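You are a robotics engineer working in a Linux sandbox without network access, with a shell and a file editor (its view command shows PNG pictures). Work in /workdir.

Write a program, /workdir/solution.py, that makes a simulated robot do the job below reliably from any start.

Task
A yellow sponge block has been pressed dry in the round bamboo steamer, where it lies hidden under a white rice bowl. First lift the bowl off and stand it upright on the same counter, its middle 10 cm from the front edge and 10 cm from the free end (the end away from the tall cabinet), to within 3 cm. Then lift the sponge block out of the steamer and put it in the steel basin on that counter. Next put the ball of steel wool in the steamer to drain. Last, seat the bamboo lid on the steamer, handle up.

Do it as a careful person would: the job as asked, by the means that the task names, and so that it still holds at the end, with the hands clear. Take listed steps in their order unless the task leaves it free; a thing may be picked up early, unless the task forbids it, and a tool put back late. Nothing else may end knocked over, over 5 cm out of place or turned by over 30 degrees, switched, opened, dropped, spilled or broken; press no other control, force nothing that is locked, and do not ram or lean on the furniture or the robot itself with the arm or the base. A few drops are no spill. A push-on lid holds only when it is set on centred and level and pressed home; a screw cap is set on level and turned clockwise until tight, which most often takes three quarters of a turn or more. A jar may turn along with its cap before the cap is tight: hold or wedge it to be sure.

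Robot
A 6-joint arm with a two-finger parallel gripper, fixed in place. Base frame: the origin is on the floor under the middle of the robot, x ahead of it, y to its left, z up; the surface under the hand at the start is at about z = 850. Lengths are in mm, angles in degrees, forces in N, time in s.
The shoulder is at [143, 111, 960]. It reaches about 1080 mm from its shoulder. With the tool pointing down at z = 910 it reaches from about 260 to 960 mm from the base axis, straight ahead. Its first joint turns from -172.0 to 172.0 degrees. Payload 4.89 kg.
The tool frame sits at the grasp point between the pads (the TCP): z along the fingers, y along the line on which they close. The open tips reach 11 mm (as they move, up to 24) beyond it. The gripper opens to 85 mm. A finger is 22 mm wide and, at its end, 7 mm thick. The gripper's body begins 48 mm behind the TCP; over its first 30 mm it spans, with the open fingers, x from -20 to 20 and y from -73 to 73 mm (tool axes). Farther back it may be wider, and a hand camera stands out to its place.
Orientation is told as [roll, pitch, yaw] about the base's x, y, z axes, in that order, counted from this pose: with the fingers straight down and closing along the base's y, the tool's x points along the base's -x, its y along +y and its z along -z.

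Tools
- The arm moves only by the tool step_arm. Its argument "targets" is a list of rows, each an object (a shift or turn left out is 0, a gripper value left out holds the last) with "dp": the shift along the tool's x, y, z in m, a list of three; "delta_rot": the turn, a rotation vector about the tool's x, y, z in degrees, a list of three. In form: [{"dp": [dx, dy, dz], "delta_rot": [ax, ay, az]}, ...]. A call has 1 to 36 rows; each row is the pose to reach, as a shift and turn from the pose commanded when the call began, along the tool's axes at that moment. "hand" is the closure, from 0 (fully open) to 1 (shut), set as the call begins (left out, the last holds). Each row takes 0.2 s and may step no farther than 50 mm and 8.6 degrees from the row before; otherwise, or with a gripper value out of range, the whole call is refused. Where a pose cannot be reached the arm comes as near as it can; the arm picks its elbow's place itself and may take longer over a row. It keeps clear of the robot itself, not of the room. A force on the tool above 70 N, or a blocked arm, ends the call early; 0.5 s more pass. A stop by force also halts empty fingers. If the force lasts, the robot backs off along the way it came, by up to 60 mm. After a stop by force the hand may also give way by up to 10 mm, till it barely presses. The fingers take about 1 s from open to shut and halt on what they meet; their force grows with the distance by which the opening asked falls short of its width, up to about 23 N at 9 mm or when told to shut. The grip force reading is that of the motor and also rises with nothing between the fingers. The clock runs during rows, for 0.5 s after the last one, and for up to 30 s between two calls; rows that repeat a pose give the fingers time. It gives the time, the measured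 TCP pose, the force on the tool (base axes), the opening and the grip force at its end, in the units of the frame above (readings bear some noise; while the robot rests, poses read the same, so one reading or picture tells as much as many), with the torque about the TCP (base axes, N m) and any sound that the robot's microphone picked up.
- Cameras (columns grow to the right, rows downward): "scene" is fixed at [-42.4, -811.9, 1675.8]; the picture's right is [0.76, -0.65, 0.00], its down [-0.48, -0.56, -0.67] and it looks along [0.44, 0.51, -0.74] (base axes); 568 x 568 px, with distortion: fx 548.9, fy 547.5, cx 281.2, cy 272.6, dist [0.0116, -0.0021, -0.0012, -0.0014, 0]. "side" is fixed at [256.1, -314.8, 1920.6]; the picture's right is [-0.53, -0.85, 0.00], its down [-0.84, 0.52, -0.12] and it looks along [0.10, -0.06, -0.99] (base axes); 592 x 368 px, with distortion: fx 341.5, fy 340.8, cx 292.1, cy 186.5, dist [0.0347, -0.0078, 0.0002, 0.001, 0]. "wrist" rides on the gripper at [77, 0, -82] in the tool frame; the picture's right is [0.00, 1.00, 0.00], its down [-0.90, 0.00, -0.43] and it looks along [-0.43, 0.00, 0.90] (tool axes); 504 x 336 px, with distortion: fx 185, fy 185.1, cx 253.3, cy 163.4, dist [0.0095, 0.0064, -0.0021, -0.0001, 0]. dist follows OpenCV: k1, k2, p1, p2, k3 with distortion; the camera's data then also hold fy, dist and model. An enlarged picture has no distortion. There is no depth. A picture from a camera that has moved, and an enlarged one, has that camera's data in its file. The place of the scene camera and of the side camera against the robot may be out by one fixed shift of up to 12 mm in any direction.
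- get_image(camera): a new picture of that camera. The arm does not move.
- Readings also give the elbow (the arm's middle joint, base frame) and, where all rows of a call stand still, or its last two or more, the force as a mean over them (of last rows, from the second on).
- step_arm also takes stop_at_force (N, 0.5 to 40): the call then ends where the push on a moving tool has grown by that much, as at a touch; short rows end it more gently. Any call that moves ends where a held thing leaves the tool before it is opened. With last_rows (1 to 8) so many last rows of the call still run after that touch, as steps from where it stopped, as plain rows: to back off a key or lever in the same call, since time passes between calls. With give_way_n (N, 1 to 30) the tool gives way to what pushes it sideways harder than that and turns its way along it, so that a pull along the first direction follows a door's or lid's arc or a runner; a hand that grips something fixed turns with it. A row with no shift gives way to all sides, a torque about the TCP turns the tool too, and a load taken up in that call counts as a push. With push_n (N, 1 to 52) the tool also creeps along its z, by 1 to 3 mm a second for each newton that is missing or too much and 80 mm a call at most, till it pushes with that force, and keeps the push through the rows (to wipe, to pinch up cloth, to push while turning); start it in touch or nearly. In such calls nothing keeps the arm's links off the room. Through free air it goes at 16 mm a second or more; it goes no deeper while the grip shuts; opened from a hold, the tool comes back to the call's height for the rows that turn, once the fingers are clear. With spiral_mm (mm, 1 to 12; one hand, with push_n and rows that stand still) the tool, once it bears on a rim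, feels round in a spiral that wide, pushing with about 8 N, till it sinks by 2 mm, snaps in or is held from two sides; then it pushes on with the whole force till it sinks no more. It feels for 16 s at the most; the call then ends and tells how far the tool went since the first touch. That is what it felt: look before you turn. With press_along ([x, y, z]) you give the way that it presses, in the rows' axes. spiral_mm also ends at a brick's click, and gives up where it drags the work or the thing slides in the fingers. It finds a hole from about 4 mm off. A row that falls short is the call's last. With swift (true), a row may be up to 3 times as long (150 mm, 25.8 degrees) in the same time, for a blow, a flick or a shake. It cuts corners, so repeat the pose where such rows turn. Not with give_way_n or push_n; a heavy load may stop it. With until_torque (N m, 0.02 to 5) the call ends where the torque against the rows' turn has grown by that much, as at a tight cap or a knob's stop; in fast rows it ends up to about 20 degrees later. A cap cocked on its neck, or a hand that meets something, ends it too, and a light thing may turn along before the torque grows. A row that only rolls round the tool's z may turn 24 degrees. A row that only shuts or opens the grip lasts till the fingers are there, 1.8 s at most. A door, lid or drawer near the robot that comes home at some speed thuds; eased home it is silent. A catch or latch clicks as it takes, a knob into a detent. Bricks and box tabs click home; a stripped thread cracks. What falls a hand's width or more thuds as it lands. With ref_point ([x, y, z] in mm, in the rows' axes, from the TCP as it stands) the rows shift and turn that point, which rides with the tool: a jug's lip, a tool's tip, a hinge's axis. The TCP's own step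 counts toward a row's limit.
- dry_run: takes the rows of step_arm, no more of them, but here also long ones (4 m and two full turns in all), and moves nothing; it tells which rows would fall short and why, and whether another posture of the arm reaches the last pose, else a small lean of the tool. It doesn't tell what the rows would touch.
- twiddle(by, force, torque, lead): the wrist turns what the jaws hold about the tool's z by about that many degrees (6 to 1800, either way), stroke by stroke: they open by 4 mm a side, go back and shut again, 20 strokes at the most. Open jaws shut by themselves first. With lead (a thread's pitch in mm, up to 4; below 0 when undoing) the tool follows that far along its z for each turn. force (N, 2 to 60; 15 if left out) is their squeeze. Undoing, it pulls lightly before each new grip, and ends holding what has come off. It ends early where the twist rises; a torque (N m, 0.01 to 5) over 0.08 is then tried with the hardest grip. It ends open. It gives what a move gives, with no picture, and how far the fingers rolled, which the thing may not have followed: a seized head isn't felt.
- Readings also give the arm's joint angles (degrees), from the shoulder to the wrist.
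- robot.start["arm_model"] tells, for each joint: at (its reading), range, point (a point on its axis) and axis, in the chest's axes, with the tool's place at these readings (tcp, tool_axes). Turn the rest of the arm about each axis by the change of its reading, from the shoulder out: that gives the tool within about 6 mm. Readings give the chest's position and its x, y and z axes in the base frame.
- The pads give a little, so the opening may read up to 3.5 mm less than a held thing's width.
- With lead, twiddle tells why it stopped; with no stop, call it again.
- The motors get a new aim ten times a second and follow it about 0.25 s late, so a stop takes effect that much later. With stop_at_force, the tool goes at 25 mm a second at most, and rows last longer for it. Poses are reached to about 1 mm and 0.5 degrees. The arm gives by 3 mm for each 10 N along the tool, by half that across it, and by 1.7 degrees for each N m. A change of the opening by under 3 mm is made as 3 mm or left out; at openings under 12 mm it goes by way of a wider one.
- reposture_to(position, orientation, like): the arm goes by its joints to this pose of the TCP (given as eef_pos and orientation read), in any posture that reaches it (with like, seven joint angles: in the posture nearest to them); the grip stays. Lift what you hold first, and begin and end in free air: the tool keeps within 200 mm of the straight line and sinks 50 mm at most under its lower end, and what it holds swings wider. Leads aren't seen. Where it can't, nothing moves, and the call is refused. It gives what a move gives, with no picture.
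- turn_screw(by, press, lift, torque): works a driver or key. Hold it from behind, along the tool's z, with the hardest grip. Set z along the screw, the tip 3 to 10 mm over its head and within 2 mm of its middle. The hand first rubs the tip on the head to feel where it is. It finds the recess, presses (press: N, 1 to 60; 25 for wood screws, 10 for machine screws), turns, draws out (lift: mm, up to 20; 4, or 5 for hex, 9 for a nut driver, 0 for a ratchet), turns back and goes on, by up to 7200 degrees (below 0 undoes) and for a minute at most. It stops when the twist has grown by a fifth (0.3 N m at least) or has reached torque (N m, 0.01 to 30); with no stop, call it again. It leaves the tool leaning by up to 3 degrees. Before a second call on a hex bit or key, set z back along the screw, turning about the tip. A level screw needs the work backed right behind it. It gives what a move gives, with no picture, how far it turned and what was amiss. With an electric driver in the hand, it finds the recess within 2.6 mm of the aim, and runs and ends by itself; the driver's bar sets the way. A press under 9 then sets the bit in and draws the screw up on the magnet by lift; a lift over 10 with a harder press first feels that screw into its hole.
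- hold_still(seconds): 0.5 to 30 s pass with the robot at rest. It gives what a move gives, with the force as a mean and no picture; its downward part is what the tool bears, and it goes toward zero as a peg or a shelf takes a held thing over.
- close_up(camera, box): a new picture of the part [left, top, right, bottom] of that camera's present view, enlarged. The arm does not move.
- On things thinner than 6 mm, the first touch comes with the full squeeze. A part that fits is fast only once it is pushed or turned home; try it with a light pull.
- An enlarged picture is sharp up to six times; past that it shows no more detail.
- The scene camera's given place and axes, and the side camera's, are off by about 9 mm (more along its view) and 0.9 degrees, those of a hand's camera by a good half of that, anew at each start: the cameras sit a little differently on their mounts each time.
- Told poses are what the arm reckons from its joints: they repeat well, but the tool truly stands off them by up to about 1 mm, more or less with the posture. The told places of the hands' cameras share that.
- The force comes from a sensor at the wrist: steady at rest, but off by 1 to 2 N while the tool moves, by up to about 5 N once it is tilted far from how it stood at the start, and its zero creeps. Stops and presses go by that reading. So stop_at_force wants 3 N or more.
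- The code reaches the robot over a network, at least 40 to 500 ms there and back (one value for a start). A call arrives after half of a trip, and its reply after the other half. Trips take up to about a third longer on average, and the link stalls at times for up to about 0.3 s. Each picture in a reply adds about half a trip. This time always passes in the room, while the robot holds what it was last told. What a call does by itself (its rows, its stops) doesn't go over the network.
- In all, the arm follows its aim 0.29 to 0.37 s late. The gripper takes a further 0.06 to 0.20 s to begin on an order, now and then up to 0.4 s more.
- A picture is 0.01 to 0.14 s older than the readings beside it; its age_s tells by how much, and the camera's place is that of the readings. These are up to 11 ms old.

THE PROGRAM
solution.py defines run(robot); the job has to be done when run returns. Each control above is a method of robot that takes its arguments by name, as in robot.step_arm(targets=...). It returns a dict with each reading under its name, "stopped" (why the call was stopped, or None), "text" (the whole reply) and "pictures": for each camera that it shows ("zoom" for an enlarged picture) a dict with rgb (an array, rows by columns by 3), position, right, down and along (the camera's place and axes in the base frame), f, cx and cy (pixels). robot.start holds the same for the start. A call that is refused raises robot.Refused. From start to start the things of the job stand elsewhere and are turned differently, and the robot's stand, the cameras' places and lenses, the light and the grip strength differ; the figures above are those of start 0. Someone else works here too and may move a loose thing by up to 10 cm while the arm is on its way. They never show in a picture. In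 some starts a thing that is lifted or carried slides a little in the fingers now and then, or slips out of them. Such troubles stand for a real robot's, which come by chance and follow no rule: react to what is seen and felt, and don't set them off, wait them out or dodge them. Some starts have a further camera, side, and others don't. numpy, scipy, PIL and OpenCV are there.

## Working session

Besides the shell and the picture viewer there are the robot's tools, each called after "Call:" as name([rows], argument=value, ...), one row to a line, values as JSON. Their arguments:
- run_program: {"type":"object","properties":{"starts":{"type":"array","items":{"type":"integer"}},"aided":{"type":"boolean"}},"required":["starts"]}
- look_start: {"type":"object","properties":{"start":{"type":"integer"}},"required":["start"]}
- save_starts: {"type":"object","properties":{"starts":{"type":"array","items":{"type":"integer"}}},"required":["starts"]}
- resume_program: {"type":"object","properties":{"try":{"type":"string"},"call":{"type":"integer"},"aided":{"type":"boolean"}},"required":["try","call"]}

Start 0 reads:
clock: 0.0
eef_pos: [530.0, -183.3, 1141.6]
orientation: [0.0, -0.1, 0.1]
contact_force: [0.0, 0.0, 0.0]
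ft_torque: [0.0, 0.0, 0.0]
width: 85.2
finger_force: 0.1
joint angles: [-36.7, -0.8, 0.0, 91.0, 90.3, 90.0, -36.8]
elbow: [59.9, 8.9, 1385.0]
chest position: [0.0, -0.0, 960.1]
chest axes: [[1.0, 0.0, 0.0], [0.0, 1.0, 0.0], [0.0, 0.0, 1.0]]
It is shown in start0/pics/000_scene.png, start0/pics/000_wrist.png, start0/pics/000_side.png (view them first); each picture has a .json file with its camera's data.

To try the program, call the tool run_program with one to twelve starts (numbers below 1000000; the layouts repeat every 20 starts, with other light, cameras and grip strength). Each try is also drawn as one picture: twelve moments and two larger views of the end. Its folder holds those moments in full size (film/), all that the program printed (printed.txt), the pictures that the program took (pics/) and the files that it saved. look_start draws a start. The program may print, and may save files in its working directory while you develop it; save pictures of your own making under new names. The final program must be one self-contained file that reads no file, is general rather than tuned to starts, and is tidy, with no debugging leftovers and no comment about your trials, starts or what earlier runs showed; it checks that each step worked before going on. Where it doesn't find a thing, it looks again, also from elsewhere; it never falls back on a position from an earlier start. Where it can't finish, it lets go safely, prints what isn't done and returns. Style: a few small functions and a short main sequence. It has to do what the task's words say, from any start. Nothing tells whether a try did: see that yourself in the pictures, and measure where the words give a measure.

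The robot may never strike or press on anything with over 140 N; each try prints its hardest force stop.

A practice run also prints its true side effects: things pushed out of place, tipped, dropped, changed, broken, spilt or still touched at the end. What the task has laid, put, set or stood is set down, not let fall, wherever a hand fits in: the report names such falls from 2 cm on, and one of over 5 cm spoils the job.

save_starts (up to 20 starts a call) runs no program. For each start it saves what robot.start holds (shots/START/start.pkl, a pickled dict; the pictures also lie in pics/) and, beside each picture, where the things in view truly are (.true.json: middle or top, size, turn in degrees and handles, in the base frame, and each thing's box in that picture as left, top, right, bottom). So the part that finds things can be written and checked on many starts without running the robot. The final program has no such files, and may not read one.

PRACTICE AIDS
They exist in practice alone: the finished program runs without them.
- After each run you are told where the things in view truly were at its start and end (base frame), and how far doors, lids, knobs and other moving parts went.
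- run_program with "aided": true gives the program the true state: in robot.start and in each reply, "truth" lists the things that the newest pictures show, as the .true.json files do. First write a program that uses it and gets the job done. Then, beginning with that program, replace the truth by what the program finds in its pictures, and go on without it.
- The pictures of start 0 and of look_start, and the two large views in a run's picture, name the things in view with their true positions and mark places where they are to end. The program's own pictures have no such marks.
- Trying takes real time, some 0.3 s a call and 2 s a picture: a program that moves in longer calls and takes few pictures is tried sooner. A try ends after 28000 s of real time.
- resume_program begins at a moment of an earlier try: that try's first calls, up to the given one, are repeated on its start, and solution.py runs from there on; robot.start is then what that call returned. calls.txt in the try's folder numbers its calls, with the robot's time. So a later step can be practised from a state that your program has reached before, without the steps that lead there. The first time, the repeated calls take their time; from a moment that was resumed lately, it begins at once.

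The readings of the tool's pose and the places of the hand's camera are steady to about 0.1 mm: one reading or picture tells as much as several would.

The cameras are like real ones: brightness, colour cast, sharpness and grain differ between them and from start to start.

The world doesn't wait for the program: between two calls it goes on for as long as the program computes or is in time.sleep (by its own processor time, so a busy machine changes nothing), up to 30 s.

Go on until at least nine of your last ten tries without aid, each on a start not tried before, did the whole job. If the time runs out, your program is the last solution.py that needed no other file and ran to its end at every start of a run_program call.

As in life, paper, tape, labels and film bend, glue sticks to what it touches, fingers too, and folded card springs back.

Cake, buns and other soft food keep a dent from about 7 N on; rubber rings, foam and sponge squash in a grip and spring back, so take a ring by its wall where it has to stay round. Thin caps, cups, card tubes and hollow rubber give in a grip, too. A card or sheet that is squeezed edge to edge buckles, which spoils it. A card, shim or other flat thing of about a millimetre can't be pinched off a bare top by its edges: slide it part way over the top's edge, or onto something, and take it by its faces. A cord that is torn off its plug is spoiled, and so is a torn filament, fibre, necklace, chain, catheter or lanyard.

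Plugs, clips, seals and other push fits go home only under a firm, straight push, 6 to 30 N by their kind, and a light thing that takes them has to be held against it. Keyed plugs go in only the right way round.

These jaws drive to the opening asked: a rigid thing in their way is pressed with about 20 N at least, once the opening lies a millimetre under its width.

```bash
cd /workdir; ls -laR . | head -50; cat start0/pics/*.json; nproc; python3 -c "import cv2,scipy,numpy;print(cv2.__version__,scipy.__version__,numpy.__version__)"
```

```text
.:
total 16
drwxr-xr-x  4 agent agent 4096 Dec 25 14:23 .
drwxr-xr-x 22 root  root  4096 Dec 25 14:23 ..
drwxr-xr-x  2 agent agent 4096 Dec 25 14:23 pics
drwxr-xr-x  3 agent agent 4096 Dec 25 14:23 start0

./pics:
total 8
drwxr-xr-x 2 agent agent 4096 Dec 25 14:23 .
drwxr-xr-x 4 agent agent 4096 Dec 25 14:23 ..

./start0:
total 12
drwxr-xr-x 3 agent agent 4096 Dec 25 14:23 .
drwxr-xr-x 4 agent agent 4096 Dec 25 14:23 ..
drwxr-xr-x 2 agent agent 4096 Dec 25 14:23 pics

./start0/pics:
total 908
drwxr-xr-x 2 agent agent   4096 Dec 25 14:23 .
drwxr-xr-x 3 agent agent   4096 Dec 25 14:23 ..
-rw-r--r-- 1 agent agent    276 Jan  1  1970 000_scene.json
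-rw-r--r-- 1 agent agent 382993 Jan  1  1970 000_scene.png
-rw-r--r-- 1 agent agent    272 Jan  1  1970 000_side.json
-rw-r--r-- 1 agent agent 293047 Jan  1  1970 000_side.png
-rw-r--r-- 1 agent agent    275 Jan  1  1970 000_wrist.json
-rw-r--r-- 1 agent agent 229306 Jan  1  1970 000_wrist.png
{"position": [-42.4, -811.9, 1675.8], "right": [0.7583, -0.6519, 0.0], "down": [-0.4847, -0.5638, -0.6687], "along": [0.436, 0.5071, -0.7435], "f": 548.9, "cx": 281.2, "cy": 272.6, "fy": 547.5, "dist": [0.0116, -0.0021, -0.0012, -0.0014, 0], "model": "radial", "age_s": 0.016}{"position": [256.1, -314.8, 1920.6], "right": [-0.526, -0.8505, 0.0], "down": [-0.8446, 0.5223, -0.118], "along": [0.1004, -0.0621, -0.993], "f": 341.5, "cx": 292.1, "cy": 186.5, "fy": 340.8, "dist": [0.0347, -0.0078, 0.0002, 0.001, 0], "model": "radial", "age_s": 0.029}{"position": [452.8, -183.9, 1222.8], "right": [-0.0016, 1.0, -0.0017], "down": [0.9026, 0.0022, 0.4305], "along": [0.4305, -0.0008, -0.9026], "f": 185.0, "cx": 253.3, "cy": 163.4, "fy": 185.1, "dist": [0.0095, 0.0064, -0.0021, -0.0001, 0], "model": "radial", "age_s": 0.041}2
4.12.0 1.16.1 2.3.5
```

View /workdir/start0/pics/000_scene.png

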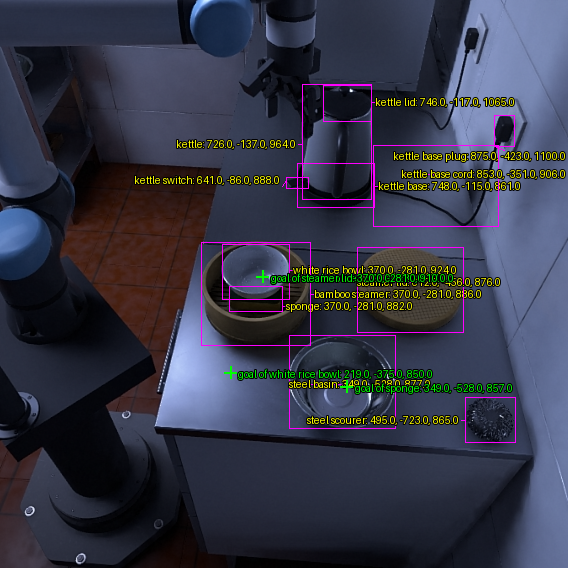

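View /workdir/start0/pics/000_wrist.png

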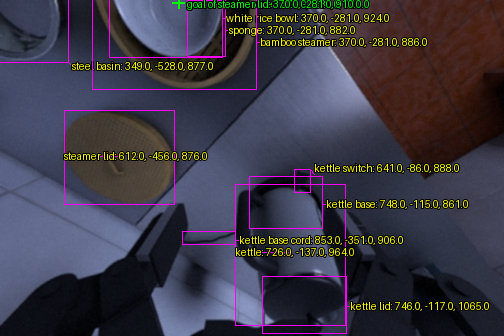

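View /workdir/start0/pics/000_side.png

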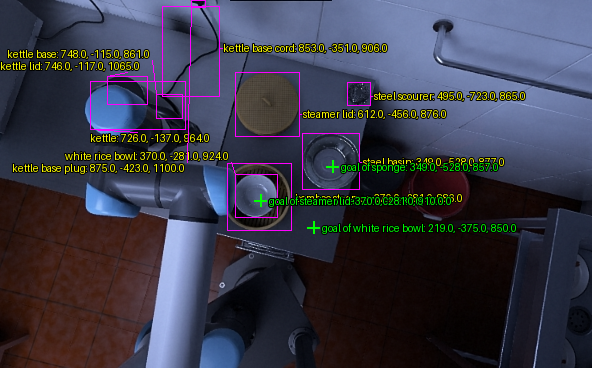

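Call:
save_starts(starts=[0,1,2,3,4,5,6,7,8,9,10,11,12,13,14,15,16,17,18,19])

```text
shots/0: start.pkl, pics/000_scene.true.json, pics/000_wrist.true.json, pics/000_side.true.json
shots/1: start.pkl, pics/000_scene.true.json, pics/000_wrist.true.json, pics/000_side.true.json
shots/2: start.pkl, pics/000_scene.true.json, pics/000_wrist.true.json, pics/000_side.true.json
shots/3: start.pkl, pics/000_scene.true.json, pics/000_wrist.true.json, pics/000_side.true.json
shots/4: start.pkl, pics/000_scene.true.json, pics/000_wrist.true.json, pics/000_side.true.json
shots/5: start.pkl, pics/000_scene.true.json, pics/000_wrist.true.json, pics/000_side.true.json
shots/6: start.pkl, pics/000_scene.true.json, pics/000_wrist.true.json, pics/000_side.true.json
shots/7: start.pkl, pics/000_scene.true.json, pics/000_wrist.true.json, pics/000_side.true.json
shots/8: start.pkl, pics/000_scene.true.json, pics/000_wrist.true.json, pics/000_side.true.json
shots/9: start.pkl, pics/000_scene.true.json, pics/000_wrist.true.json, pics/000_side.true.json
shots/10: start.pkl, pics/000_scene.true.json, pics/000_wrist.true.json, pics/000_side.true.json
shots/11: start.pkl, pics/000_scene.true.json, pics/000_wrist.true.json, pics/000_side.true.json
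shots/12: start.pkl, pics/000_scene.true.json, pics/000_wrist.true.json, pics/000_side.true.json
shots/13: start.pkl, pics/000_scene.true.json, pics/000_wrist.true.json, pics/000_side.true.json
shots/14: start.pkl, pics/000_scene.true.json, pics/000_wrist.true.json, pics/000_side.true.json
shots/15: start.pkl, pics/000_scene.true.json, pics/000_wrist.true.json, pics/000_side.true.json
shots/16: start.pkl, pics/000_scene.true.json, pics/000_wrist.true.json, pics/000_side.true.json
shots/17: start.pkl, pics/000_scene.true.json, pics/000_wrist.true.json, pics/000_side.true.json
shots/18: start.pkl, pics/000_scene.true.json, pics/000_wrist.true.json, pics/000_side.true.json
shots/19: start.pkl, pics/000_scene.true.json, pics/000_wrist.true.json, pics/000_side.true.json
```

```bash
cd /workdir; ls shots/0/pics; cat shots/0/pics/000_scene.true.json; echo; python3 -c "
import pickle
s=pickle.load(open('shots/0/start.pkl','rb'))
for k,v in s.items():
    if k=='pictures':
        for c,p in v.items(): print(c,{a:(b if a!='rgb' else b.shape) for a,b in p.items()})
    else: print(k,':',v)
"
python3 -c "
import pickle,cv2,numpy as np
for cam in ['scene','side','wrist']:
  ims=[]
  for i in range(20):
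    s=pickle.load(open(f'shots/{i}/start.pkl','rb'))
    if cam in s['pictures']:
        im=s['pictures'][cam]['rgb'][:,:,::-1].copy()
        if cam=='scene': print(i,s['eef_pos'],s['orientation'],{c:(p['rgb'].shape,np.round(p['position']).tolist(),round(p['f'])) for c,p in s['pictures'].items()})
        cv2.putText(im,str(i),(5,25),0,1,(0,255,255),2)
        ims.append(im)
  H=max(i.shape[0] for i in ims);W=max(i.shape[1] for i in ims)
  ims=[cv2.copyMakeBorder(i,0,H-i.shape[0],0,W-i.shape[1],0) for i in ims]
  while len(ims)%6: ims.append(ims[0]*0)
  for k in range(0,len(ims),6):
    cv2.imwrite(f'pics/m_{cam}_{k//6}.png',np.vstack([np.hstack(ims[k:k+3]),np.hstack(ims[k+3:k+6])]))
"
```

```text
000_scene.json
000_scene.png
000_scene.true.json
000_side.json
000_side.png
000_side.true.json
000_wrist.json
000_wrist.png
000_wrist.true.json
{"time_s": 0.0, "things": [{"name": "white rice bowl", "centre": [370.0, -281.0, 924.0], "size": [122.0, 122.0, 53.0], "yaw": 135.0, "tilt": 0, "foot_top_z": [898.0, 951.0], "box": [222, 244, 289, 299]}, {"name": "top of the drawer unit", "top": [441.0, -436.0, 850.0], "size": [560.0, 400.0], "yaw": 135.0}, {"name": "sponge", "centre": [370.0, -281.0, 882.0], "corners": [[317.0, -270.0, 869.0], [380.0, -334.0, 869.0], [423.0, -291.0, 869.0], [359.0, -228.0, 869.0]], "top_z": 898.0, "box": [229, 286, 282, 311]}, {"name": "steel basin", "centre": [349.0, -528.0, 877.0], "size": [171.0, 171.0, 54.0], "yaw": 135.0, "tilt": 0, "foot_top_z": [850.0, 904.0], "box": [289, 335, 395, 428]}, {"name": "steel scourer", "centre": [495.0, -723.0, 865.0], "corners": [[467.0, -736.0, 869.0], [507.0, -751.0, 864.0], [523.0, -715.0, 864.0], [483.0, -697.0, 867.0]], "top_z": 881.0, "box": [465, 397, 515, 442]}, {"name": "bamboo steamer", "centre": [370.0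, -281.0, 886.0], "size": [200.0, 200.0, 71.0], "yaw": 135.0, "tilt": 0, "foot_top_z": [850.0, 921.0], "box": [201, 242, 310, 345]}, {"name": "steamer lid", "centre": [612.0, -456.0, 876.0], "size": [200.0, 200.0, 51.0], "yaw": 13.0, "tilt": 0, "foot_top_z": [850.0, 901.0], "handles": [[612.0, -456.0, 900.0]], "box": [357, 247, 463, 332]}, {"name": "kettle lid", "centre": [746.0, -117.0, 1065.0], "handles": [[757.0, -105.0, 1088.0]], "moves": "turns", "axis": [0.71, -0.71, 0.0], "pivot": [705.0, -158.0, 1065.0], "now": -0.0, "shut_open": [0.0, 82.0], "box": [323, 85, 371, 121]}, {"name": "kettle switch", "centre": [641.0, -86.0, 888.0], "handles": [[636.0, -84.0, 892.0]], "moves": "turns", "axis": [-0.26, -0.97, 0.0], "pivot": [678.0, -96.0, 888.0], "now": 0.0, "shut_open": [0.0, 14.0], "box": [286, 177, 308, 188]}, {"name": "kettle", "centre": [726.0, -137.0, 964.0], "size": [219.0, 156.0, 196.0], "yaw": -135.0, "tilt": 0, "foot_top_z": [866.0, 1062.0], "handles": [[660.0, -203.0, 979.0]], "box": [302, 84, 371, 199]}, {"name": "kettle base", "centre": [748.0, -115.0, 861.0], "size": [179.0, 179.0, 23.0], "yaw": -135.0, "tilt": 0, "foot_top_z": [850.0, 873.0], "box": [297, 163, 374, 207]}, {"name": "kettle base plug", "centre": [875.0, -423.0, 1100.0], "size": [36.0, 40.0, 43.0], "yaw": -135.0, "tilt": 90, "foot_top_z": [1080.0, 1120.0], "box": [494, 115, 514, 146]}, {"name": "kettle base cord", "centre": [853.0, -351.0, 906.0], "corners": [[863.0, -425.0, 919.0], [865.0, -423.0, 970.0], [810.0, -177.0, 858.0], [810.0, -177.0, 858.0]], "top_z": 1070.0, "box": [373, 145, 498, 226]}]}
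stopped : None
text : clock: 0.0
eef_pos: [530.0, -183.3, 1141.6]
orientation: [0.0, -0.1, 0.1]
contact_force: [0.0, 0.0, 0.0]
ft_torque: [0.0, 0.0, 0.0]
width: 85.2
finger_force: 0.1
joint angles: [-36.7, -0.8, 0.0, 91.0, 90.3, 90.0, -36.8]
elbow: [59.9, 8.9, 1385.0]
chest position: [0.0, -0.0, 960.1]
chest axes: [[1.0, 0.0, 0.0], [0.0, 1.0, 0.0], [0.0, 0.0, 1.0]]
clock : 0.0
eef_pos : [530.0, -183.3, 1141.6]
orientation : [0.0, -0.1, 0.1]
contact_force : [0.0, 0.0, 0.0]
ft_torque : [0.0, 0.0, 0.0]
width : 85.2
finger_force : 0.1
joint angles : [-36.7, -0.8, 0.0, 91.0, 90.3, 90.0, -36.8]
elbow : [59.9, 8.9, 1385.0]
chest position : [0.0, -0.0, 960.1]
chest axes : [[1.0, 0.0, 0.0], [0.0, 1.0, 0.0], [0.0, 0.0, 1.0]]
scene {'position': array([ -42.4, -811.9, 1675.8]), 'right': array([ 0.7583, -0.6519,  0.    ]), 'down': array([-0.4847, -0.5638, -0.6687]), 'along': array([ 0.436 ,  0.5071, -0.7435]), 'f': 548.9, 'cx': 281.2, 'cy': 272.6, 'fy': 547.5, 'dist': array([ 0.0116, -0.0021, -0.0012, -0.0014,  0.    ]), 'model': 'radial', 'age_s': 0.016, 'rgb': (568, 568, 3)}
wrist {'position': array([ 452.8, -183.9, 1222.8]), 'right': array([-0.0016,  1.    , -0.0017]), 'down': array([0.9026, 0.0022, 0.4305]), 'along': array([ 4.305e-01, -8.000e-04, -9.026e-01]), 'f': 185.0, 'cx': 253.3, 'cy': 163.4, 'fy': 185.1, 'dist': array([ 0.0095,  0.0064, -0.0021, -0.0001,  0.    ]), 'model': 'radial', 'age_s': 0.041, 'rgb': (336, 504, 3)}
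side {'position': array([ 256.1, -314.8, 1920.6]), 'right': array([-0.526 , -0.8505,  0.    ]), 'down': array([-0.8446,  0.5223, -0.118 ]), 'along': array([ 0.1004, -0.0621, -0.993 ]), 'f': 341.5, 'cx': 292.1, 'cy': 186.5, 'fy': 340.8, 'dist': array([ 0.0347, -0.0078,  0.0002,  0.001 ,  0.    ]), 'model': 'radial', 'age_s': 0.029, 'rgb': (368, 592, 3)}
arm_model : {'at': [-36.73, -0.78, 0.0, 90.99, 90.26, 89.97, -36.79], 'range': [[-170.0, 170.0], [-95.0, 112.0], [0.0, 0.0], [2.0, 164.0], [-66.0, 273.0], [-170.0, 170.0], [-175.0, 175.0]], 'point': [[60.0, 0.0, 0.0], [142.5, 110.6, 0.0], [142.5, 110.6, 0.0], [59.5, 9.1, 425.0], [373.7, -225.3, 423.5], [449.7, -123.5, 423.5], [529.9, -183.3, 323.6]], 'axis': [[0.0, 0.0, 1.0], [0.598, 0.8015, 0.0], [0.0, 0.0, 0.0], [0.598, 0.8015, 0.0], [-0.598, -0.8015, 0.0], [-0.8015, 0.598, -0.0009], [0.0011, -0.0001, -1.0]], 'slides': [False, False, False, False, False, False, False], 'tcp': [530.1, -183.3, 181.6], 'tool_axes': [[-1.0, -0.0011, -0.0011], [-0.0011, 1.0, -0.0001], [0.0011, -0.0001, -1.0]]}
0 [530.0, -183.3, 1141.6] [0.0, -0.1, 0.1] {'scene': ((568, 568, 3), [-42.0, -812.0, 1676.0], 549), 'wrist': ((336, 504, 3), [453.0, -184.0, 1223.0], 185), 'side': ((368, 592, 3), [256.0, -315.0, 1921.0], 342)}
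1 [439.4, -347.7, 1219.1] [0.0, 0.0, 0.0] {'scene': ((568, 568, 3), [-239.0, -787.0, 1630.0], 656), 'wrist': ((336, 504, 3), [363.0, -347.0, 1300.0], 185), 'side': ((368, 592, 3), [45.0, -461.0, 2245.0], 494)}
2 [-10.1, -477.3, 1201.1] [0.0, 0.0, 0.0] {'scene': ((568, 568, 3), [534.0, 226.0, 1546.0], 566), 'wrist': ((336, 504, 3), [-88.0, -478.0, 1282.0], 185), 'side': ((368, 592, 3), [546.0, -375.0, 1911.0], 325)}
3 [544.5, -134.3, 1178.9] [0.0, -0.1, 0.0] {'scene': ((568, 568, 3), [-68.0, -780.0, 1661.0], 566), 'wrist': ((336, 504, 3), [467.0, -134.0, 1260.0], 185), 'side': ((368, 592, 3), [750.0, -385.0, 1836.0], 367)}
4 [0.4, -474.1, 1165.6] [0.1, 0.0, -0.1] {'scene': ((568, 568, 3), [650.0, 142.0, 1646.0], 537), 'wrist': ((336, 504, 3), [-77.0, -475.0, 1246.0], 185), 'side': ((368, 592, 3), [83.0, -302.0, 1894.0], 415)}
5 [276.2, -357.6, 1170.0] [0.0, 0.0, 0.0] {'scene': ((568, 568, 3), [-72.0, -873.0, 1681.0], 568), 'wrist': ((336, 504, 3), [199.0, -358.0, 1251.0], 185), 'side': ((368, 592, 3), [426.0, -472.0, 1932.0], 494)}
6 [263.9, -394.3, 1210.7] [0.0, 0.0, 0.0] {'scene': ((568, 568, 3), [653.0, 152.0, 1622.0], 510), 'wrist': ((336, 504, 3), [188.0, -394.0, 1292.0], 185), 'side': ((368, 592, 3), [485.0, -690.0, 1903.0], 388)}
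7 [-8.7, -474.1, 1208.2] [0.0, 0.0, 0.0] {'scene': ((568, 568, 3), [881.0, -70.0, 1629.0], 534), 'wrist': ((336, 504, 3), [-86.0, -475.0, 1289.0], 185), 'side': ((368, 592, 3), [247.0, -769.0, 1895.0], 396)}
8 [557.5, -141.0, 1147.8] [0.0, 0.0, 0.0] {'scene': ((568, 568, 3), [-40.0, -691.0, 1715.0], 544), 'wrist': ((336, 504, 3), [480.0, -141.0, 1229.0], 185), 'side': ((368, 592, 3), [843.0, -247.0, 2172.0], 494)}
9 [526.0, -193.7, 1153.0] [0.0, 0.0, 0.0] {'scene': ((568, 568, 3), [-234.0, -546.0, 1661.0], 615), 'wrist': ((336, 504, 3), [449.0, -194.0, 1234.0], 185), 'side': ((368, 592, 3), [-12.0, -298.0, 2198.0], 494)}
10 [550.8, -103.6, 1211.0] [0.0, 0.0, 0.0] {'scene': ((568, 568, 3), [31.0, -703.0, 1763.0], 562), 'wrist': ((336, 504, 3), [474.0, -103.0, 1292.0], 185), 'side': ((368, 592, 3), [648.0, -355.0, 1898.0], 360)}
11 [494.9, -263.0, 1193.2] [0.1, 0.1, 0.0] {'scene': ((568, 568, 3), [-39.0, -1057.0, 1531.0], 566), 'wrist': ((336, 504, 3), [419.0, -264.0, 1274.0], 185), 'side': ((368, 592, 3), [210.0, -425.0, 1918.0], 476)}
12 [216.0, -438.3, 1136.6] [0.1, 0.0, 0.0] {'scene': ((568, 568, 3), [885.0, 99.0, 1588.0], 513), 'wrist': ((336, 504, 3), [139.0, -438.0, 1218.0], 185), 'side': ((368, 592, 3), [313.0, -665.0, 1889.0], 458)}
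13 [10.7, -560.3, 1140.1] [0.0, 0.0, 0.0] {'scene': ((568, 568, 3), [1024.0, 144.0, 1908.0], 771), 'wrist': ((336, 504, 3), [-67.0, -561.0, 1221.0], 185), 'side': ((368, 592, 3), [229.0, -503.0, 1958.0], 494)}
14 [-5.6, -564.4, 1159.5] [0.1, 0.4, 0.1] {'scene': ((568, 568, 3), [746.0, 58.0, 1664.0], 503), 'wrist': ((336, 504, 3), [-82.0, -565.0, 1241.0], 185), 'side': ((368, 592, 3), [141.0, -534.0, 1948.0], 494)}
15 [207.8, -457.0, 1146.6] [-0.1, 0.0, 0.0] {'scene': ((568, 568, 3), [642.0, 330.0, 1498.0], 521), 'wrist': ((336, 504, 3), [130.0, -456.0, 1228.0], 185), 'side': ((368, 592, 3), [627.0, -133.0, 1866.0], 494)}
16 [550.8, -104.7, 1169.7] [0.1, -0.1, -0.1] {'scene': ((568, 568, 3), [-12.0, -811.0, 1650.0], 535), 'wrist': ((336, 504, 3), [474.0, -104.0, 1251.0], 185), 'side': ((368, 592, 3), [290.0, -219.0, 1856.0], 459)}
17 [211.9, -509.5, 1155.1] [0.0, 0.0, 0.0] {'scene': ((568, 568, 3), [690.0, 241.0, 1505.0], 522), 'wrist': ((336, 504, 3), [136.0, -510.0, 1236.0], 185), 'side': ((368, 592, 3), [349.0, -111.0, 1877.0], 480)}
18 [143.8, -452.4, 1202.0] [0.0, 0.0, 0.1] {'scene': ((568, 568, 3), [-302.0, -557.0, 1581.0], 544), 'wrist': ((336, 504, 3), [67.0, -452.0, 1283.0], 185), 'side': ((368, 592, 3), [547.0, -471.0, 1922.0], 320)}
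19 [201.6, -429.7, 1194.5] [0.0, 0.0, 0.0] {'scene': ((568, 568, 3), [750.0, 40.0, 1615.0], 510), 'wrist': ((336, 504, 3), [124.0, -430.0, 1276.0], 185), 'side': ((368, 592, 3), [629.0, -646.0, 2254.0], 452)}
```

View /workdir/pics/m_scene_0.png

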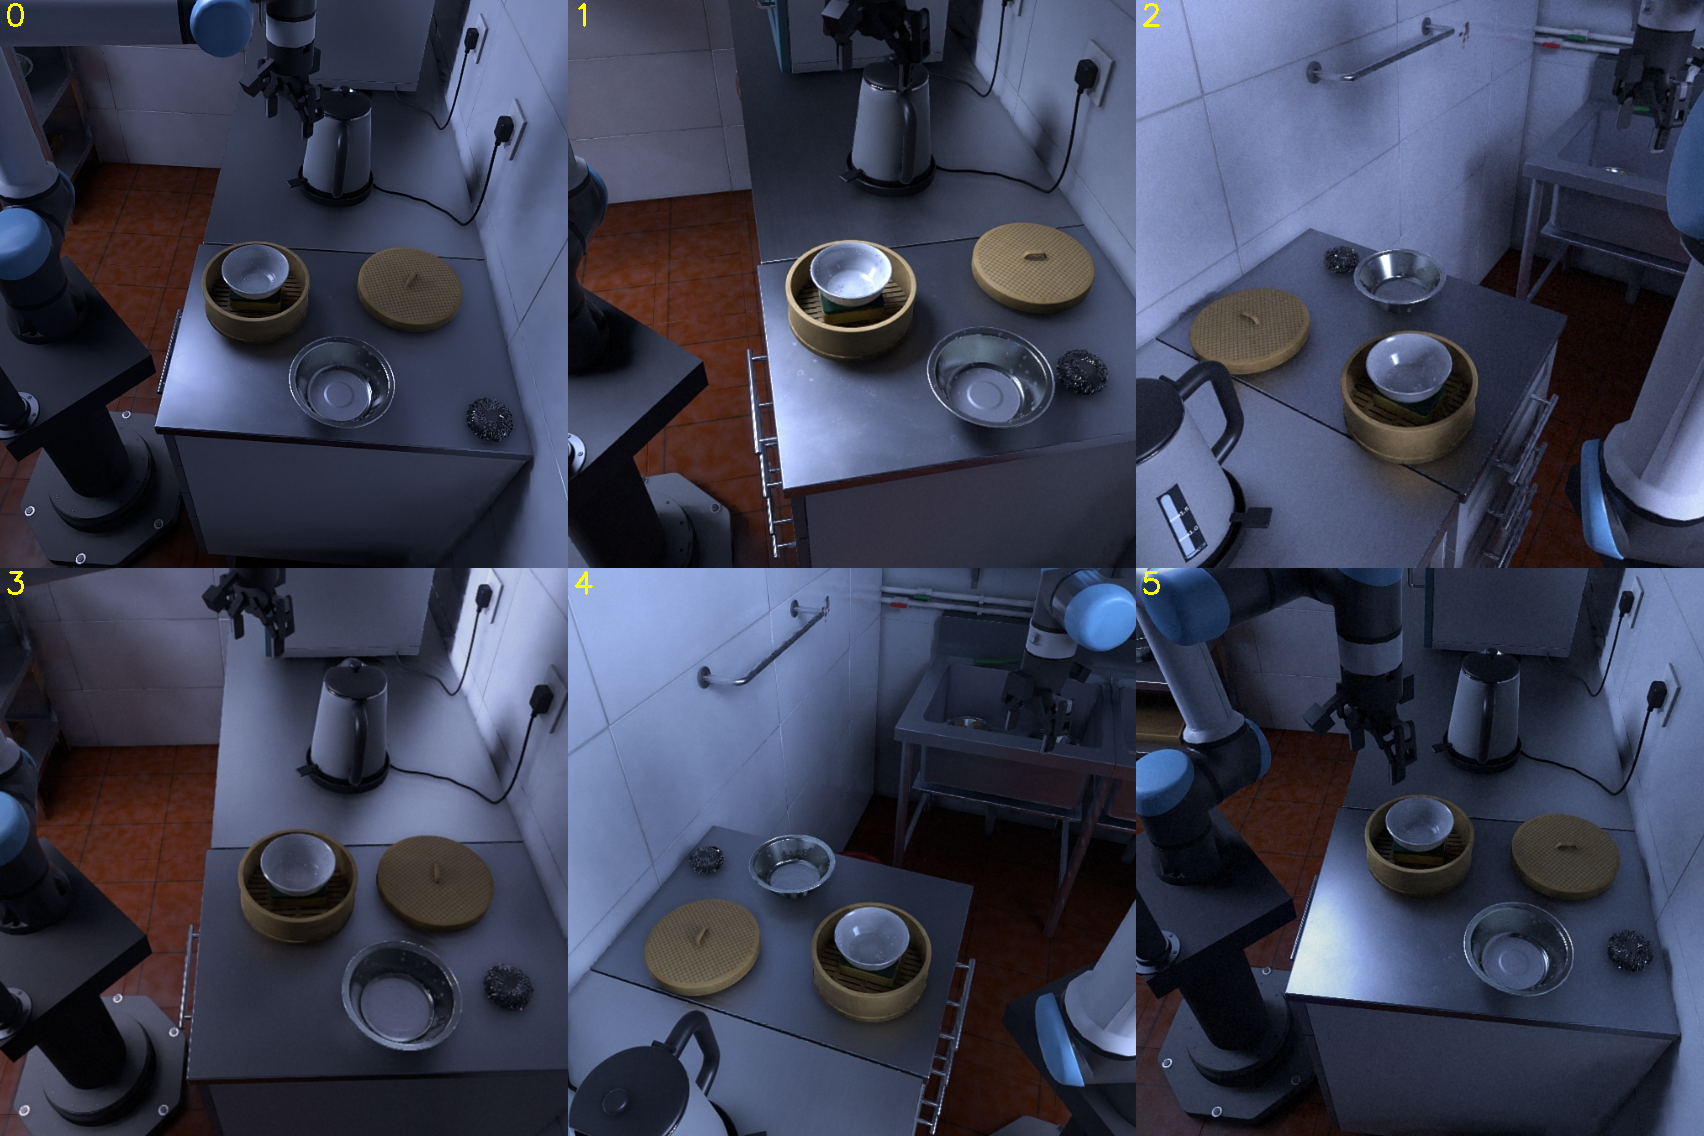

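View /workdir/pics/m_scene_1.png

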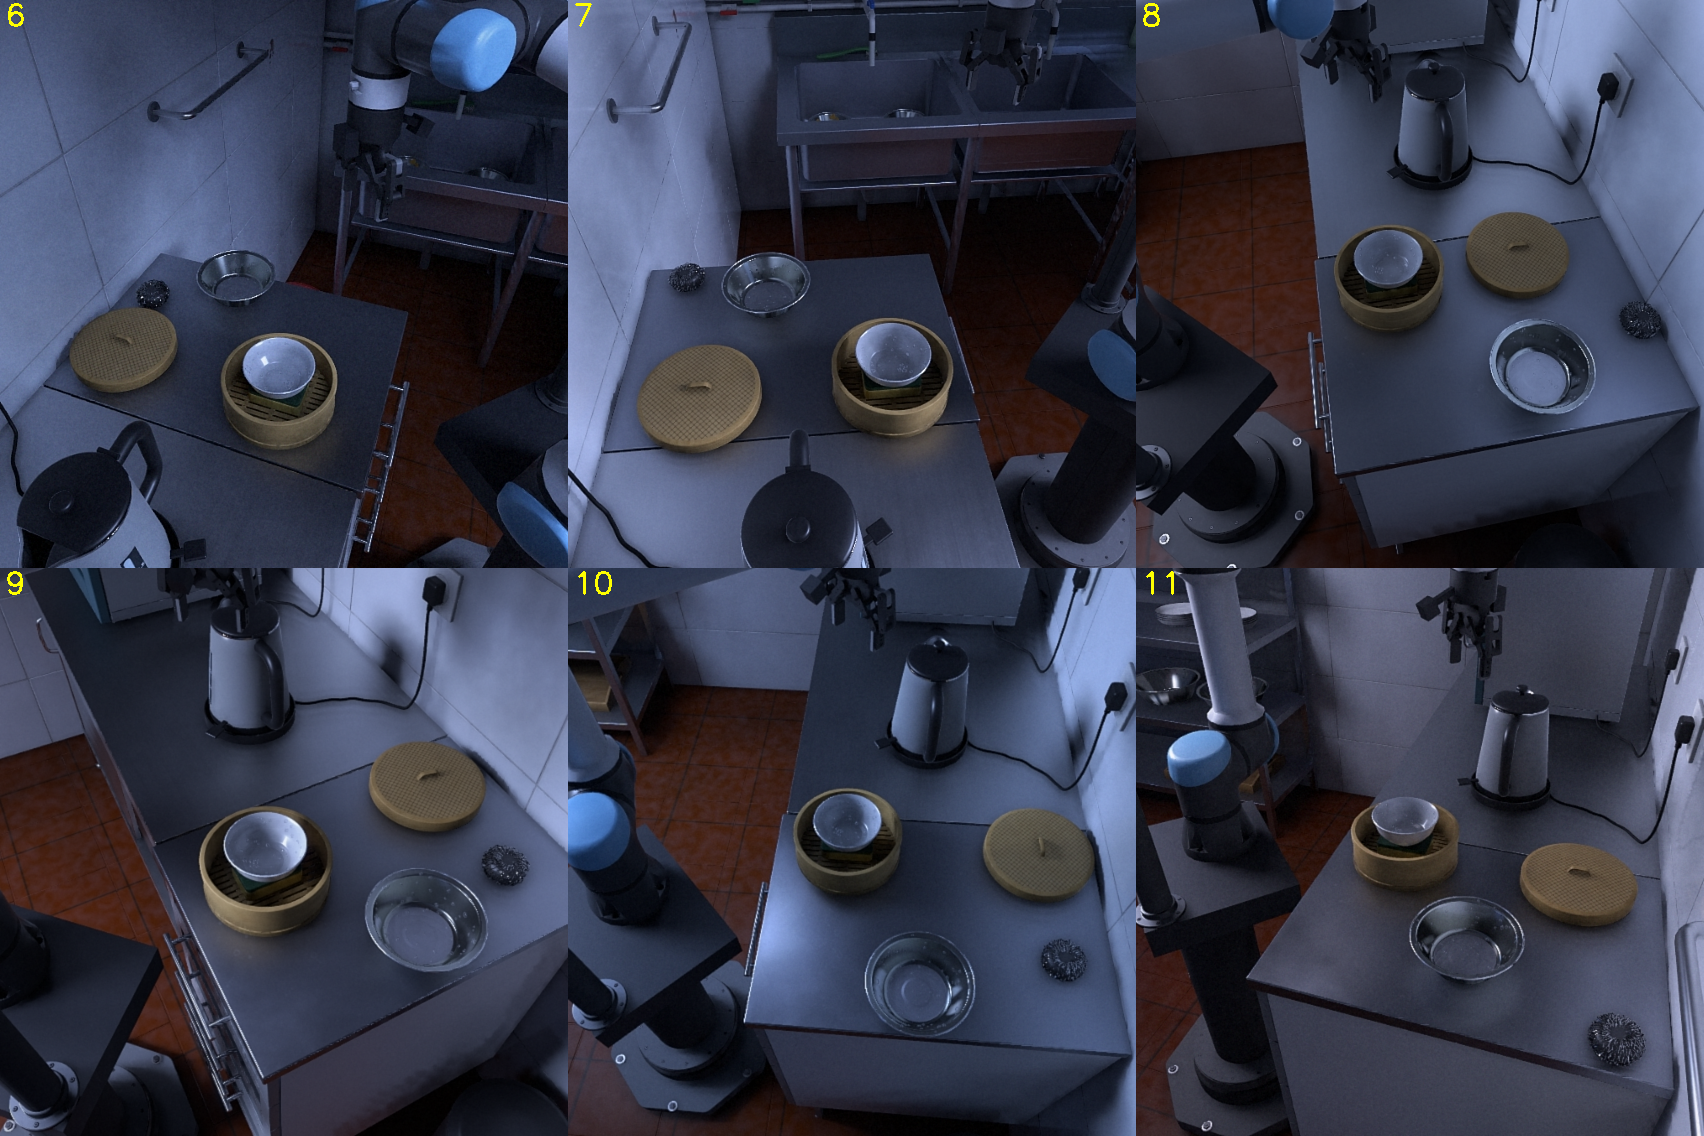

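View /workdir/pics/m_scene_2.png

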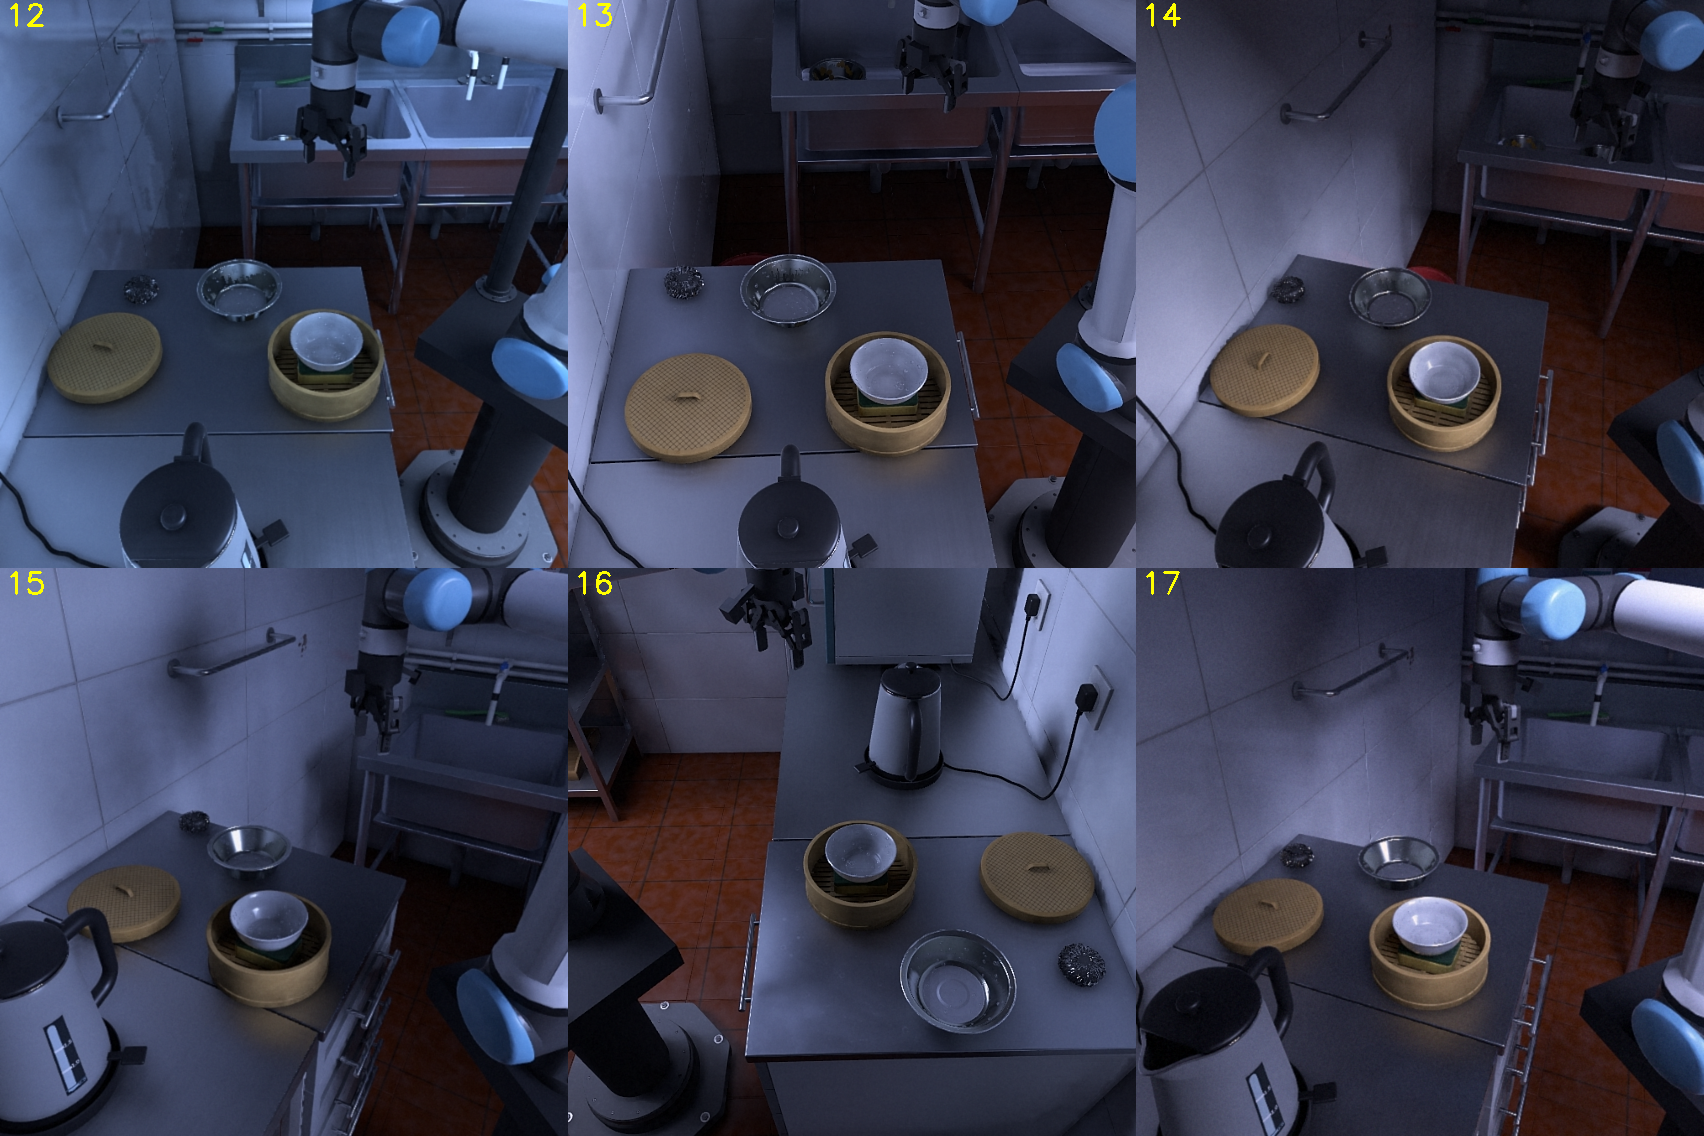

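```bash
cd /workdir; cat > tr.py <<'E'
import json,pickle,numpy as np,glob
def truth(i):
    T={}
    for f in sorted(glob.glob(f'shots/{i}/pics/*.true.json')):
        for t in json.load(open(f))['things']: T.setdefault(t['name'],t)
    return T
def start(i): return pickle.load(open(f'shots/{i}/start.pkl','rb'))
E
python3 -c "
from tr import *
for i in range(20):
    T=truth(i); c=T['top of the drawer unit']; a=np.radians(c['yaw']); R=np.array([[np.cos(a),np.sin(a)],[-np.sin(a),np.cos(a)]])
    loc=lambda p:np.round(R@(np.array(p[:2])-c['top'][:2])).astype(int).tolist()
    print(i,c['top'],c['size'],c['yaw'],'robot',loc([0,0]),'cam',loc(start(i)['pictures']['scene']['position']),'tcp',loc(start(i)['eef_pos']))
    s=''
    for n in ['white rice bowl','bamboo steamer','steamer lid','steel basin','steel scourer','sponge','kettle']:
        if n not in T: s+=n+' none; ';continue
        t=T[n]; s+=f\"{n.split()[-1]} {loc(t['centre'])} {[int(x) for x in t.get('size',[0,0,0])[1:]] if 'size' in t else ''}{t.get('top_z','')}; \"
    print('   ',s, [n for n in T if not any(k in n for k in ['kettle','steamer','bowl','steel','sponge','top of'])])
"
```

```text
0 [441.0, -436.0, 850.0] [560.0, 400.0] 135.0 robot [620, 4] cam [76, 608] tcp [116, -242]
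    bowl [160, -59] [122, 53]; steamer [160, -59] [200, 71]; lid [-135, -107] [200, 51]; basin [0, 130] [171, 54]; scourer [-241, 165] 881.0; sponge [160, -59] 898.0; kettle [10, -413] [156, 196];  []
1 [405.0, -542.0, 850.0] [560.0, 400.0] 135.0 robot [670, -97] cam [282, 629] tcp [113, -162]
    bowl [160, -71] [122, 53]; steamer [160, -71] [200, 71]; lid [-158, -108] [200, 51]; basin [0, 119] [171, 54]; scourer [-147, 116] 881.0; sponge [160, -71] 898.0; kettle [9, -414] [156, 196];  []
2 [405.0, -542.0, 850.0] [560.0, 400.0] 135.0 robot [670, -97] cam [452, -634] tcp [339, 248]
    bowl [160, -126] [122, 53]; steamer [160, -126] [200, 71]; lid [-160, -126] [200, 51]; basin [2, 104] [171, 54]; scourer [-153, 126] 881.0; sponge [160, -126] 898.0; kettle none;  []
3 [405.0, -542.0, 850.0] [560.0, 400.0] 135.0 robot [670, -97] cam [166, 503] tcp [190, -387]
    bowl [131, -97] [122, 53]; steamer [131, -97] [200, 71]; lid [-110, -110] [200, 51]; basin [-11, 115] [171, 54]; scourer [-184, 93] 881.0; sponge [131, -97] 898.0; kettle [9, -414] [156, 196];  []
4 [441.0, -507.0, 850.0] [560.0, 400.0] 135.0 robot [670, -47] cam [311, -607] tcp [335, 288]
    bowl [161, -60] [122, 53]; steamer [161, -60] [200, 71]; lid [-134, -115] [200, 51]; basin [-57, 106] [171, 54]; scourer [-248, 88] 881.0; sponge [161, -60] 898.0; kettle none;  []
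5 [405.0, -472.0, 850.0] [560.0, 400.0] 135.0 robot [620, -47] cam [53, 621] tcp [172, 10]
    bowl [119, -98] [122, 53]; steamer [119, -98] [200, 71]; lid [-154, -116] [200, 51]; basin [-60, 117] [171, 54]; scourer [-245, 83] 881.0; sponge [119, -98] 898.0; kettle none;  ['top drawer unit drawer']
6 [441.0, -507.0, 850.0] [560.0, 400.0] 135.0 robot [670, -47] cam [316, -616] tcp [205, 46]
    bowl [118, -97] [122, 53]; steamer [118, -97] [200, 71]; lid [-202, -97] [200, 51]; basin [-71, 148] [171, 54]; scourer [-235, 58] 881.0; sponge [118, -97] 898.0; kettle none;  []
7 [441.0, -578.0, 850.0] [560.0, 400.0] 135.0 robot [721, -97] cam [48, -670] tcp [391, 245]
    bowl [161, -136] [122, 53]; steamer [161, -136] [200, 71]; lid [-160, -136] [200, 51]; basin [-53, 101] [171, 54]; scourer [-222, 164] 881.0; sponge [161, -136] 898.0; kettle none;  []
8 [441.0, -507.0, 850.0] [560.0, 400.0] 135.0 robot [670, -47] cam [210, 470] tcp [176, -341]
    bowl [161, -118] [122, 53]; steamer [161, -118] [200, 71]; lid [-95, -139] [200, 51]; basin [-58, 115] [171, 54]; scourer [-271, 49] 881.0; sponge [161, -118] 898.0; kettle [10, -413] [156, 196];  []
9 [370.0, -507.0, 850.0] [560.0, 400.0] 135.0 robot [620, -97] cam [400, 454] tcp [111, -332]
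    bowl [160, -61] [122, 53]; steamer [160, -61] [200, 71]; lid [-177, -110] [200, 51]; basin [0, 129] [171, 54]; scourer [-187, 92] 881.0; sponge [160, -61] 898.0; kettle [10, -413] [156, 196];  []
10 [441.0, -436.0, 850.0] [560.0, 400.0] 135.0 robot [620, 4] cam [101, 479] tcp [157, -313]
    bowl [160, -130] [122, 53]; steamer [160, -130] [200, 71]; lid [-198, -140] [200, 51]; basin [24, 141] [171, 54]; scourer [-216, 72] 881.0; sponge [160, -130] 898.0; kettle [10, -413] [156, 196];  []
11 [370.0, -507.0, 850.0] [560.0, 400.0] 135.0 robot [620, -97] cam [-100, 678] tcp [84, -261]
    bowl [161, -138] [122, 53]; steamer [161, -138] [200, 71]; lid [-161, -138] [200, 51]; basin [-6, 76] [171, 54]; scourer [-232, 170] 881.0; sponge [161, -138] 898.0; kettle [10, -413] [156, 196];  []
12 [476.0, -472.0, 850.0] [560.0, 400.0] 135.0 robot [670, 3] cam [115, -694] tcp [208, 160]
    bowl [193, -97] [122, 53]; steamer [193, -97] [200, 71]; lid [-206, -59] [200, 51]; basin [33, 93] [171, 54]; scourer [-182, 125] 881.0; sponge [193, -97] 898.0; kettle none;  ['top drawer unit drawer']
13 [441.0, -507.0, 850.0] [560.0, 400.0] 135.0 robot [670, -47] cam [47, -873] tcp [267, 342]
    bowl [161, -129] [122, 53]; steamer [161, -129] [200, 71]; lid [-160, -130] [200, 51]; basin [1, 99] [171, 54]; scourer [-195, 153] 881.0; sponge [161, -129] 898.0; kettle none;  []
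14 [476.0, -542.0, 850.0] [560.0, 400.0] 135.0 robot [720, -47] cam [234, -615] tcp [325, 356]
    bowl [132, -97] [122, 53]; steamer [132, -97] [200, 71]; lid [-209, -127] [200, 51]; basin [-28, 93] [171, 54]; scourer [-263, 79] 881.0; sponge [132, -97] 898.0; kettle none;  []
15 [476.0, -472.0, 850.0] [560.0, 400.0] 135.0 robot [670, 3] cam [450, -684] tcp [200, 179]
    bowl [161, -127] [122, 53]; steamer [161, -127] [200, 71]; lid [-135, -135] [200, 51]; basin [-5, 95] [171, 54]; scourer [-199, 173] 881.0; sponge [161, -127] 898.0; kettle none;  []
16 [476.0, -542.0, 850.0] [560.0, 400.0] 135.0 robot [720, -47] cam [155, 535] tcp [256, -362]
    bowl [121, -97] [122, 53]; steamer [121, -97] [200, 71]; lid [-199, -97] [200, 51]; basin [-18, 122] [171, 54]; scourer [-228, 86] 881.0; sponge [121, -97] 898.0; kettle [10, -413] [156, 196];  []
17 [441.0, -507.0, 850.0] [560.0, 400.0] 135.0 robot [670, -47] cam [353, -705] tcp [160, 164]
    bowl [142, -97] [122, 53]; steamer [142, -97] [200, 71]; lid [-177, -97] [200, 51]; basin [-6, 129] [171, 54]; scourer [-242, 100] 881.0; sponge [142, -97] 898.0; kettle none;  []
18 [441.0, -507.0, 850.0] [560.0, 400.0] 135.0 robot [670, -47] cam [490, 561] tcp [249, 172]
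    bowl [200, -97] [122, 53]; steamer [200, -97] [200, 71]; lid [-184, -95] [200, 51]; basin [41, 93] [171, 54]; scourer [-214, 165] 881.0; sponge [200, -97] 898.0; kettle none;  []
19 [441.0, -578.0, 850.0] [560.0, 400.0] 135.0 robot [721, -97] cam [219, -655] tcp [274, 64]
    bowl [186, -97] [122, 53]; steamer [186, -97] [200, 71]; lid [-50, -108] [200, 51]; basin [14, 130] [171, 54]; scourer [-268, -83] 881.0; sponge [186, -97] 898.0; kettle none;  []
```

```bash
cd /workdir; cat > motion.py <<'E'
import numpy as np, cv2, pickle
from scipy.spatial.transform import Rotation as Rot
R0=np.diag([-1.,1,-1])
def rot_of(r): return Rot.from_euler('xyz',r['orientation'],degrees=True).as_matrix()@R0
def down(yaw): return Rot.from_euler('z',yaw,degrees=True).as_matrix()@R0
class Arm:
    def __init__(s,robot):
        s.robot=robot; s.r=robot.start; s.p=np.array(s.r['eef_pos'],float); s.R=rot_of(s.r)
    def go(s,p,R=None,step=45,**kw):
        p=np.array(p,float); R=s.R if R is None else R
        dp=s.R.T@(p-s.p); rv=Rot.from_matrix(s.R.T@R).as_rotvec(degrees=True)
        n=int(max(1,np.ceil(np.linalg.norm(dp)/step),np.ceil(np.linalg.norm(rv)/8)))
        rows=[dict(dp=(dp*k/n/1000).tolist(),delta_rot=(rv*k/n).tolist()) for k in range(1,n+1)]
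        s.r=s.robot.step_arm(targets=rows,**kw)
        s.p,s.R=p,R
        if s.r['stopped']: s.p=np.array(s.r['eef_pos'],float); s.R=rot_of(s.r)
        print('go',np.round(p),'->',s.r['eef_pos'],s.r['orientation'],s.r['stopped'],s.r['contact_force'],s.r['width'],s.r['joint angles'],list(s.r.get('pictures',{})))
        return s.r
E
cat motion.py > solution.py; cat >> solution.py <<'E'
def run(robot):
    T={t['name']:t for t in robot.start['truth']} if isinstance(robot.start['truth'],list) else robot.start['truth']
    print(T.keys())
    a=Arm(robot); out={}
    def snap(n,box=None,cam='wrist'):
        r=robot.get_image(camera=cam) if box is None else robot.close_up(camera=cam,box=box)
        print(n,r['text'][:600])
        p=list(r['pictures'].values())[0]; out[n]=p; print({k:(v if k!='rgb' else v.shape) for k,v in p.items()})
    snap('sc_st',[190,230,320,360],'scene')
    snap('sc_lid',[350,230,470,350],'scene')
    R=down(-45)
    a.go([400,-400,1200],R); print(a.r['text'])
    snap('over')
    st=np.array(T['bamboo steamer']['centre'])
    a.go([st[0],st[1],1030],R); snap('st'); snap('stz',[140,20,370,250])
    l=np.array(T['steamer lid']['centre'])
    a.go([l[0],l[1],1030],R); a.go([l[0],l[1],960],R); snap('lid'); snap('lidz',[200,100,310,210])
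    a.go([l[0],l[1],1030],R)
    s=np.array(T['steel scourer']['centre'])
    a.go([s[0]-50,s[1]+50,1030],R); snap('wool')
    pickle.dump(out,open('out.pkl','wb'))
E
```

```text
(no output)
```

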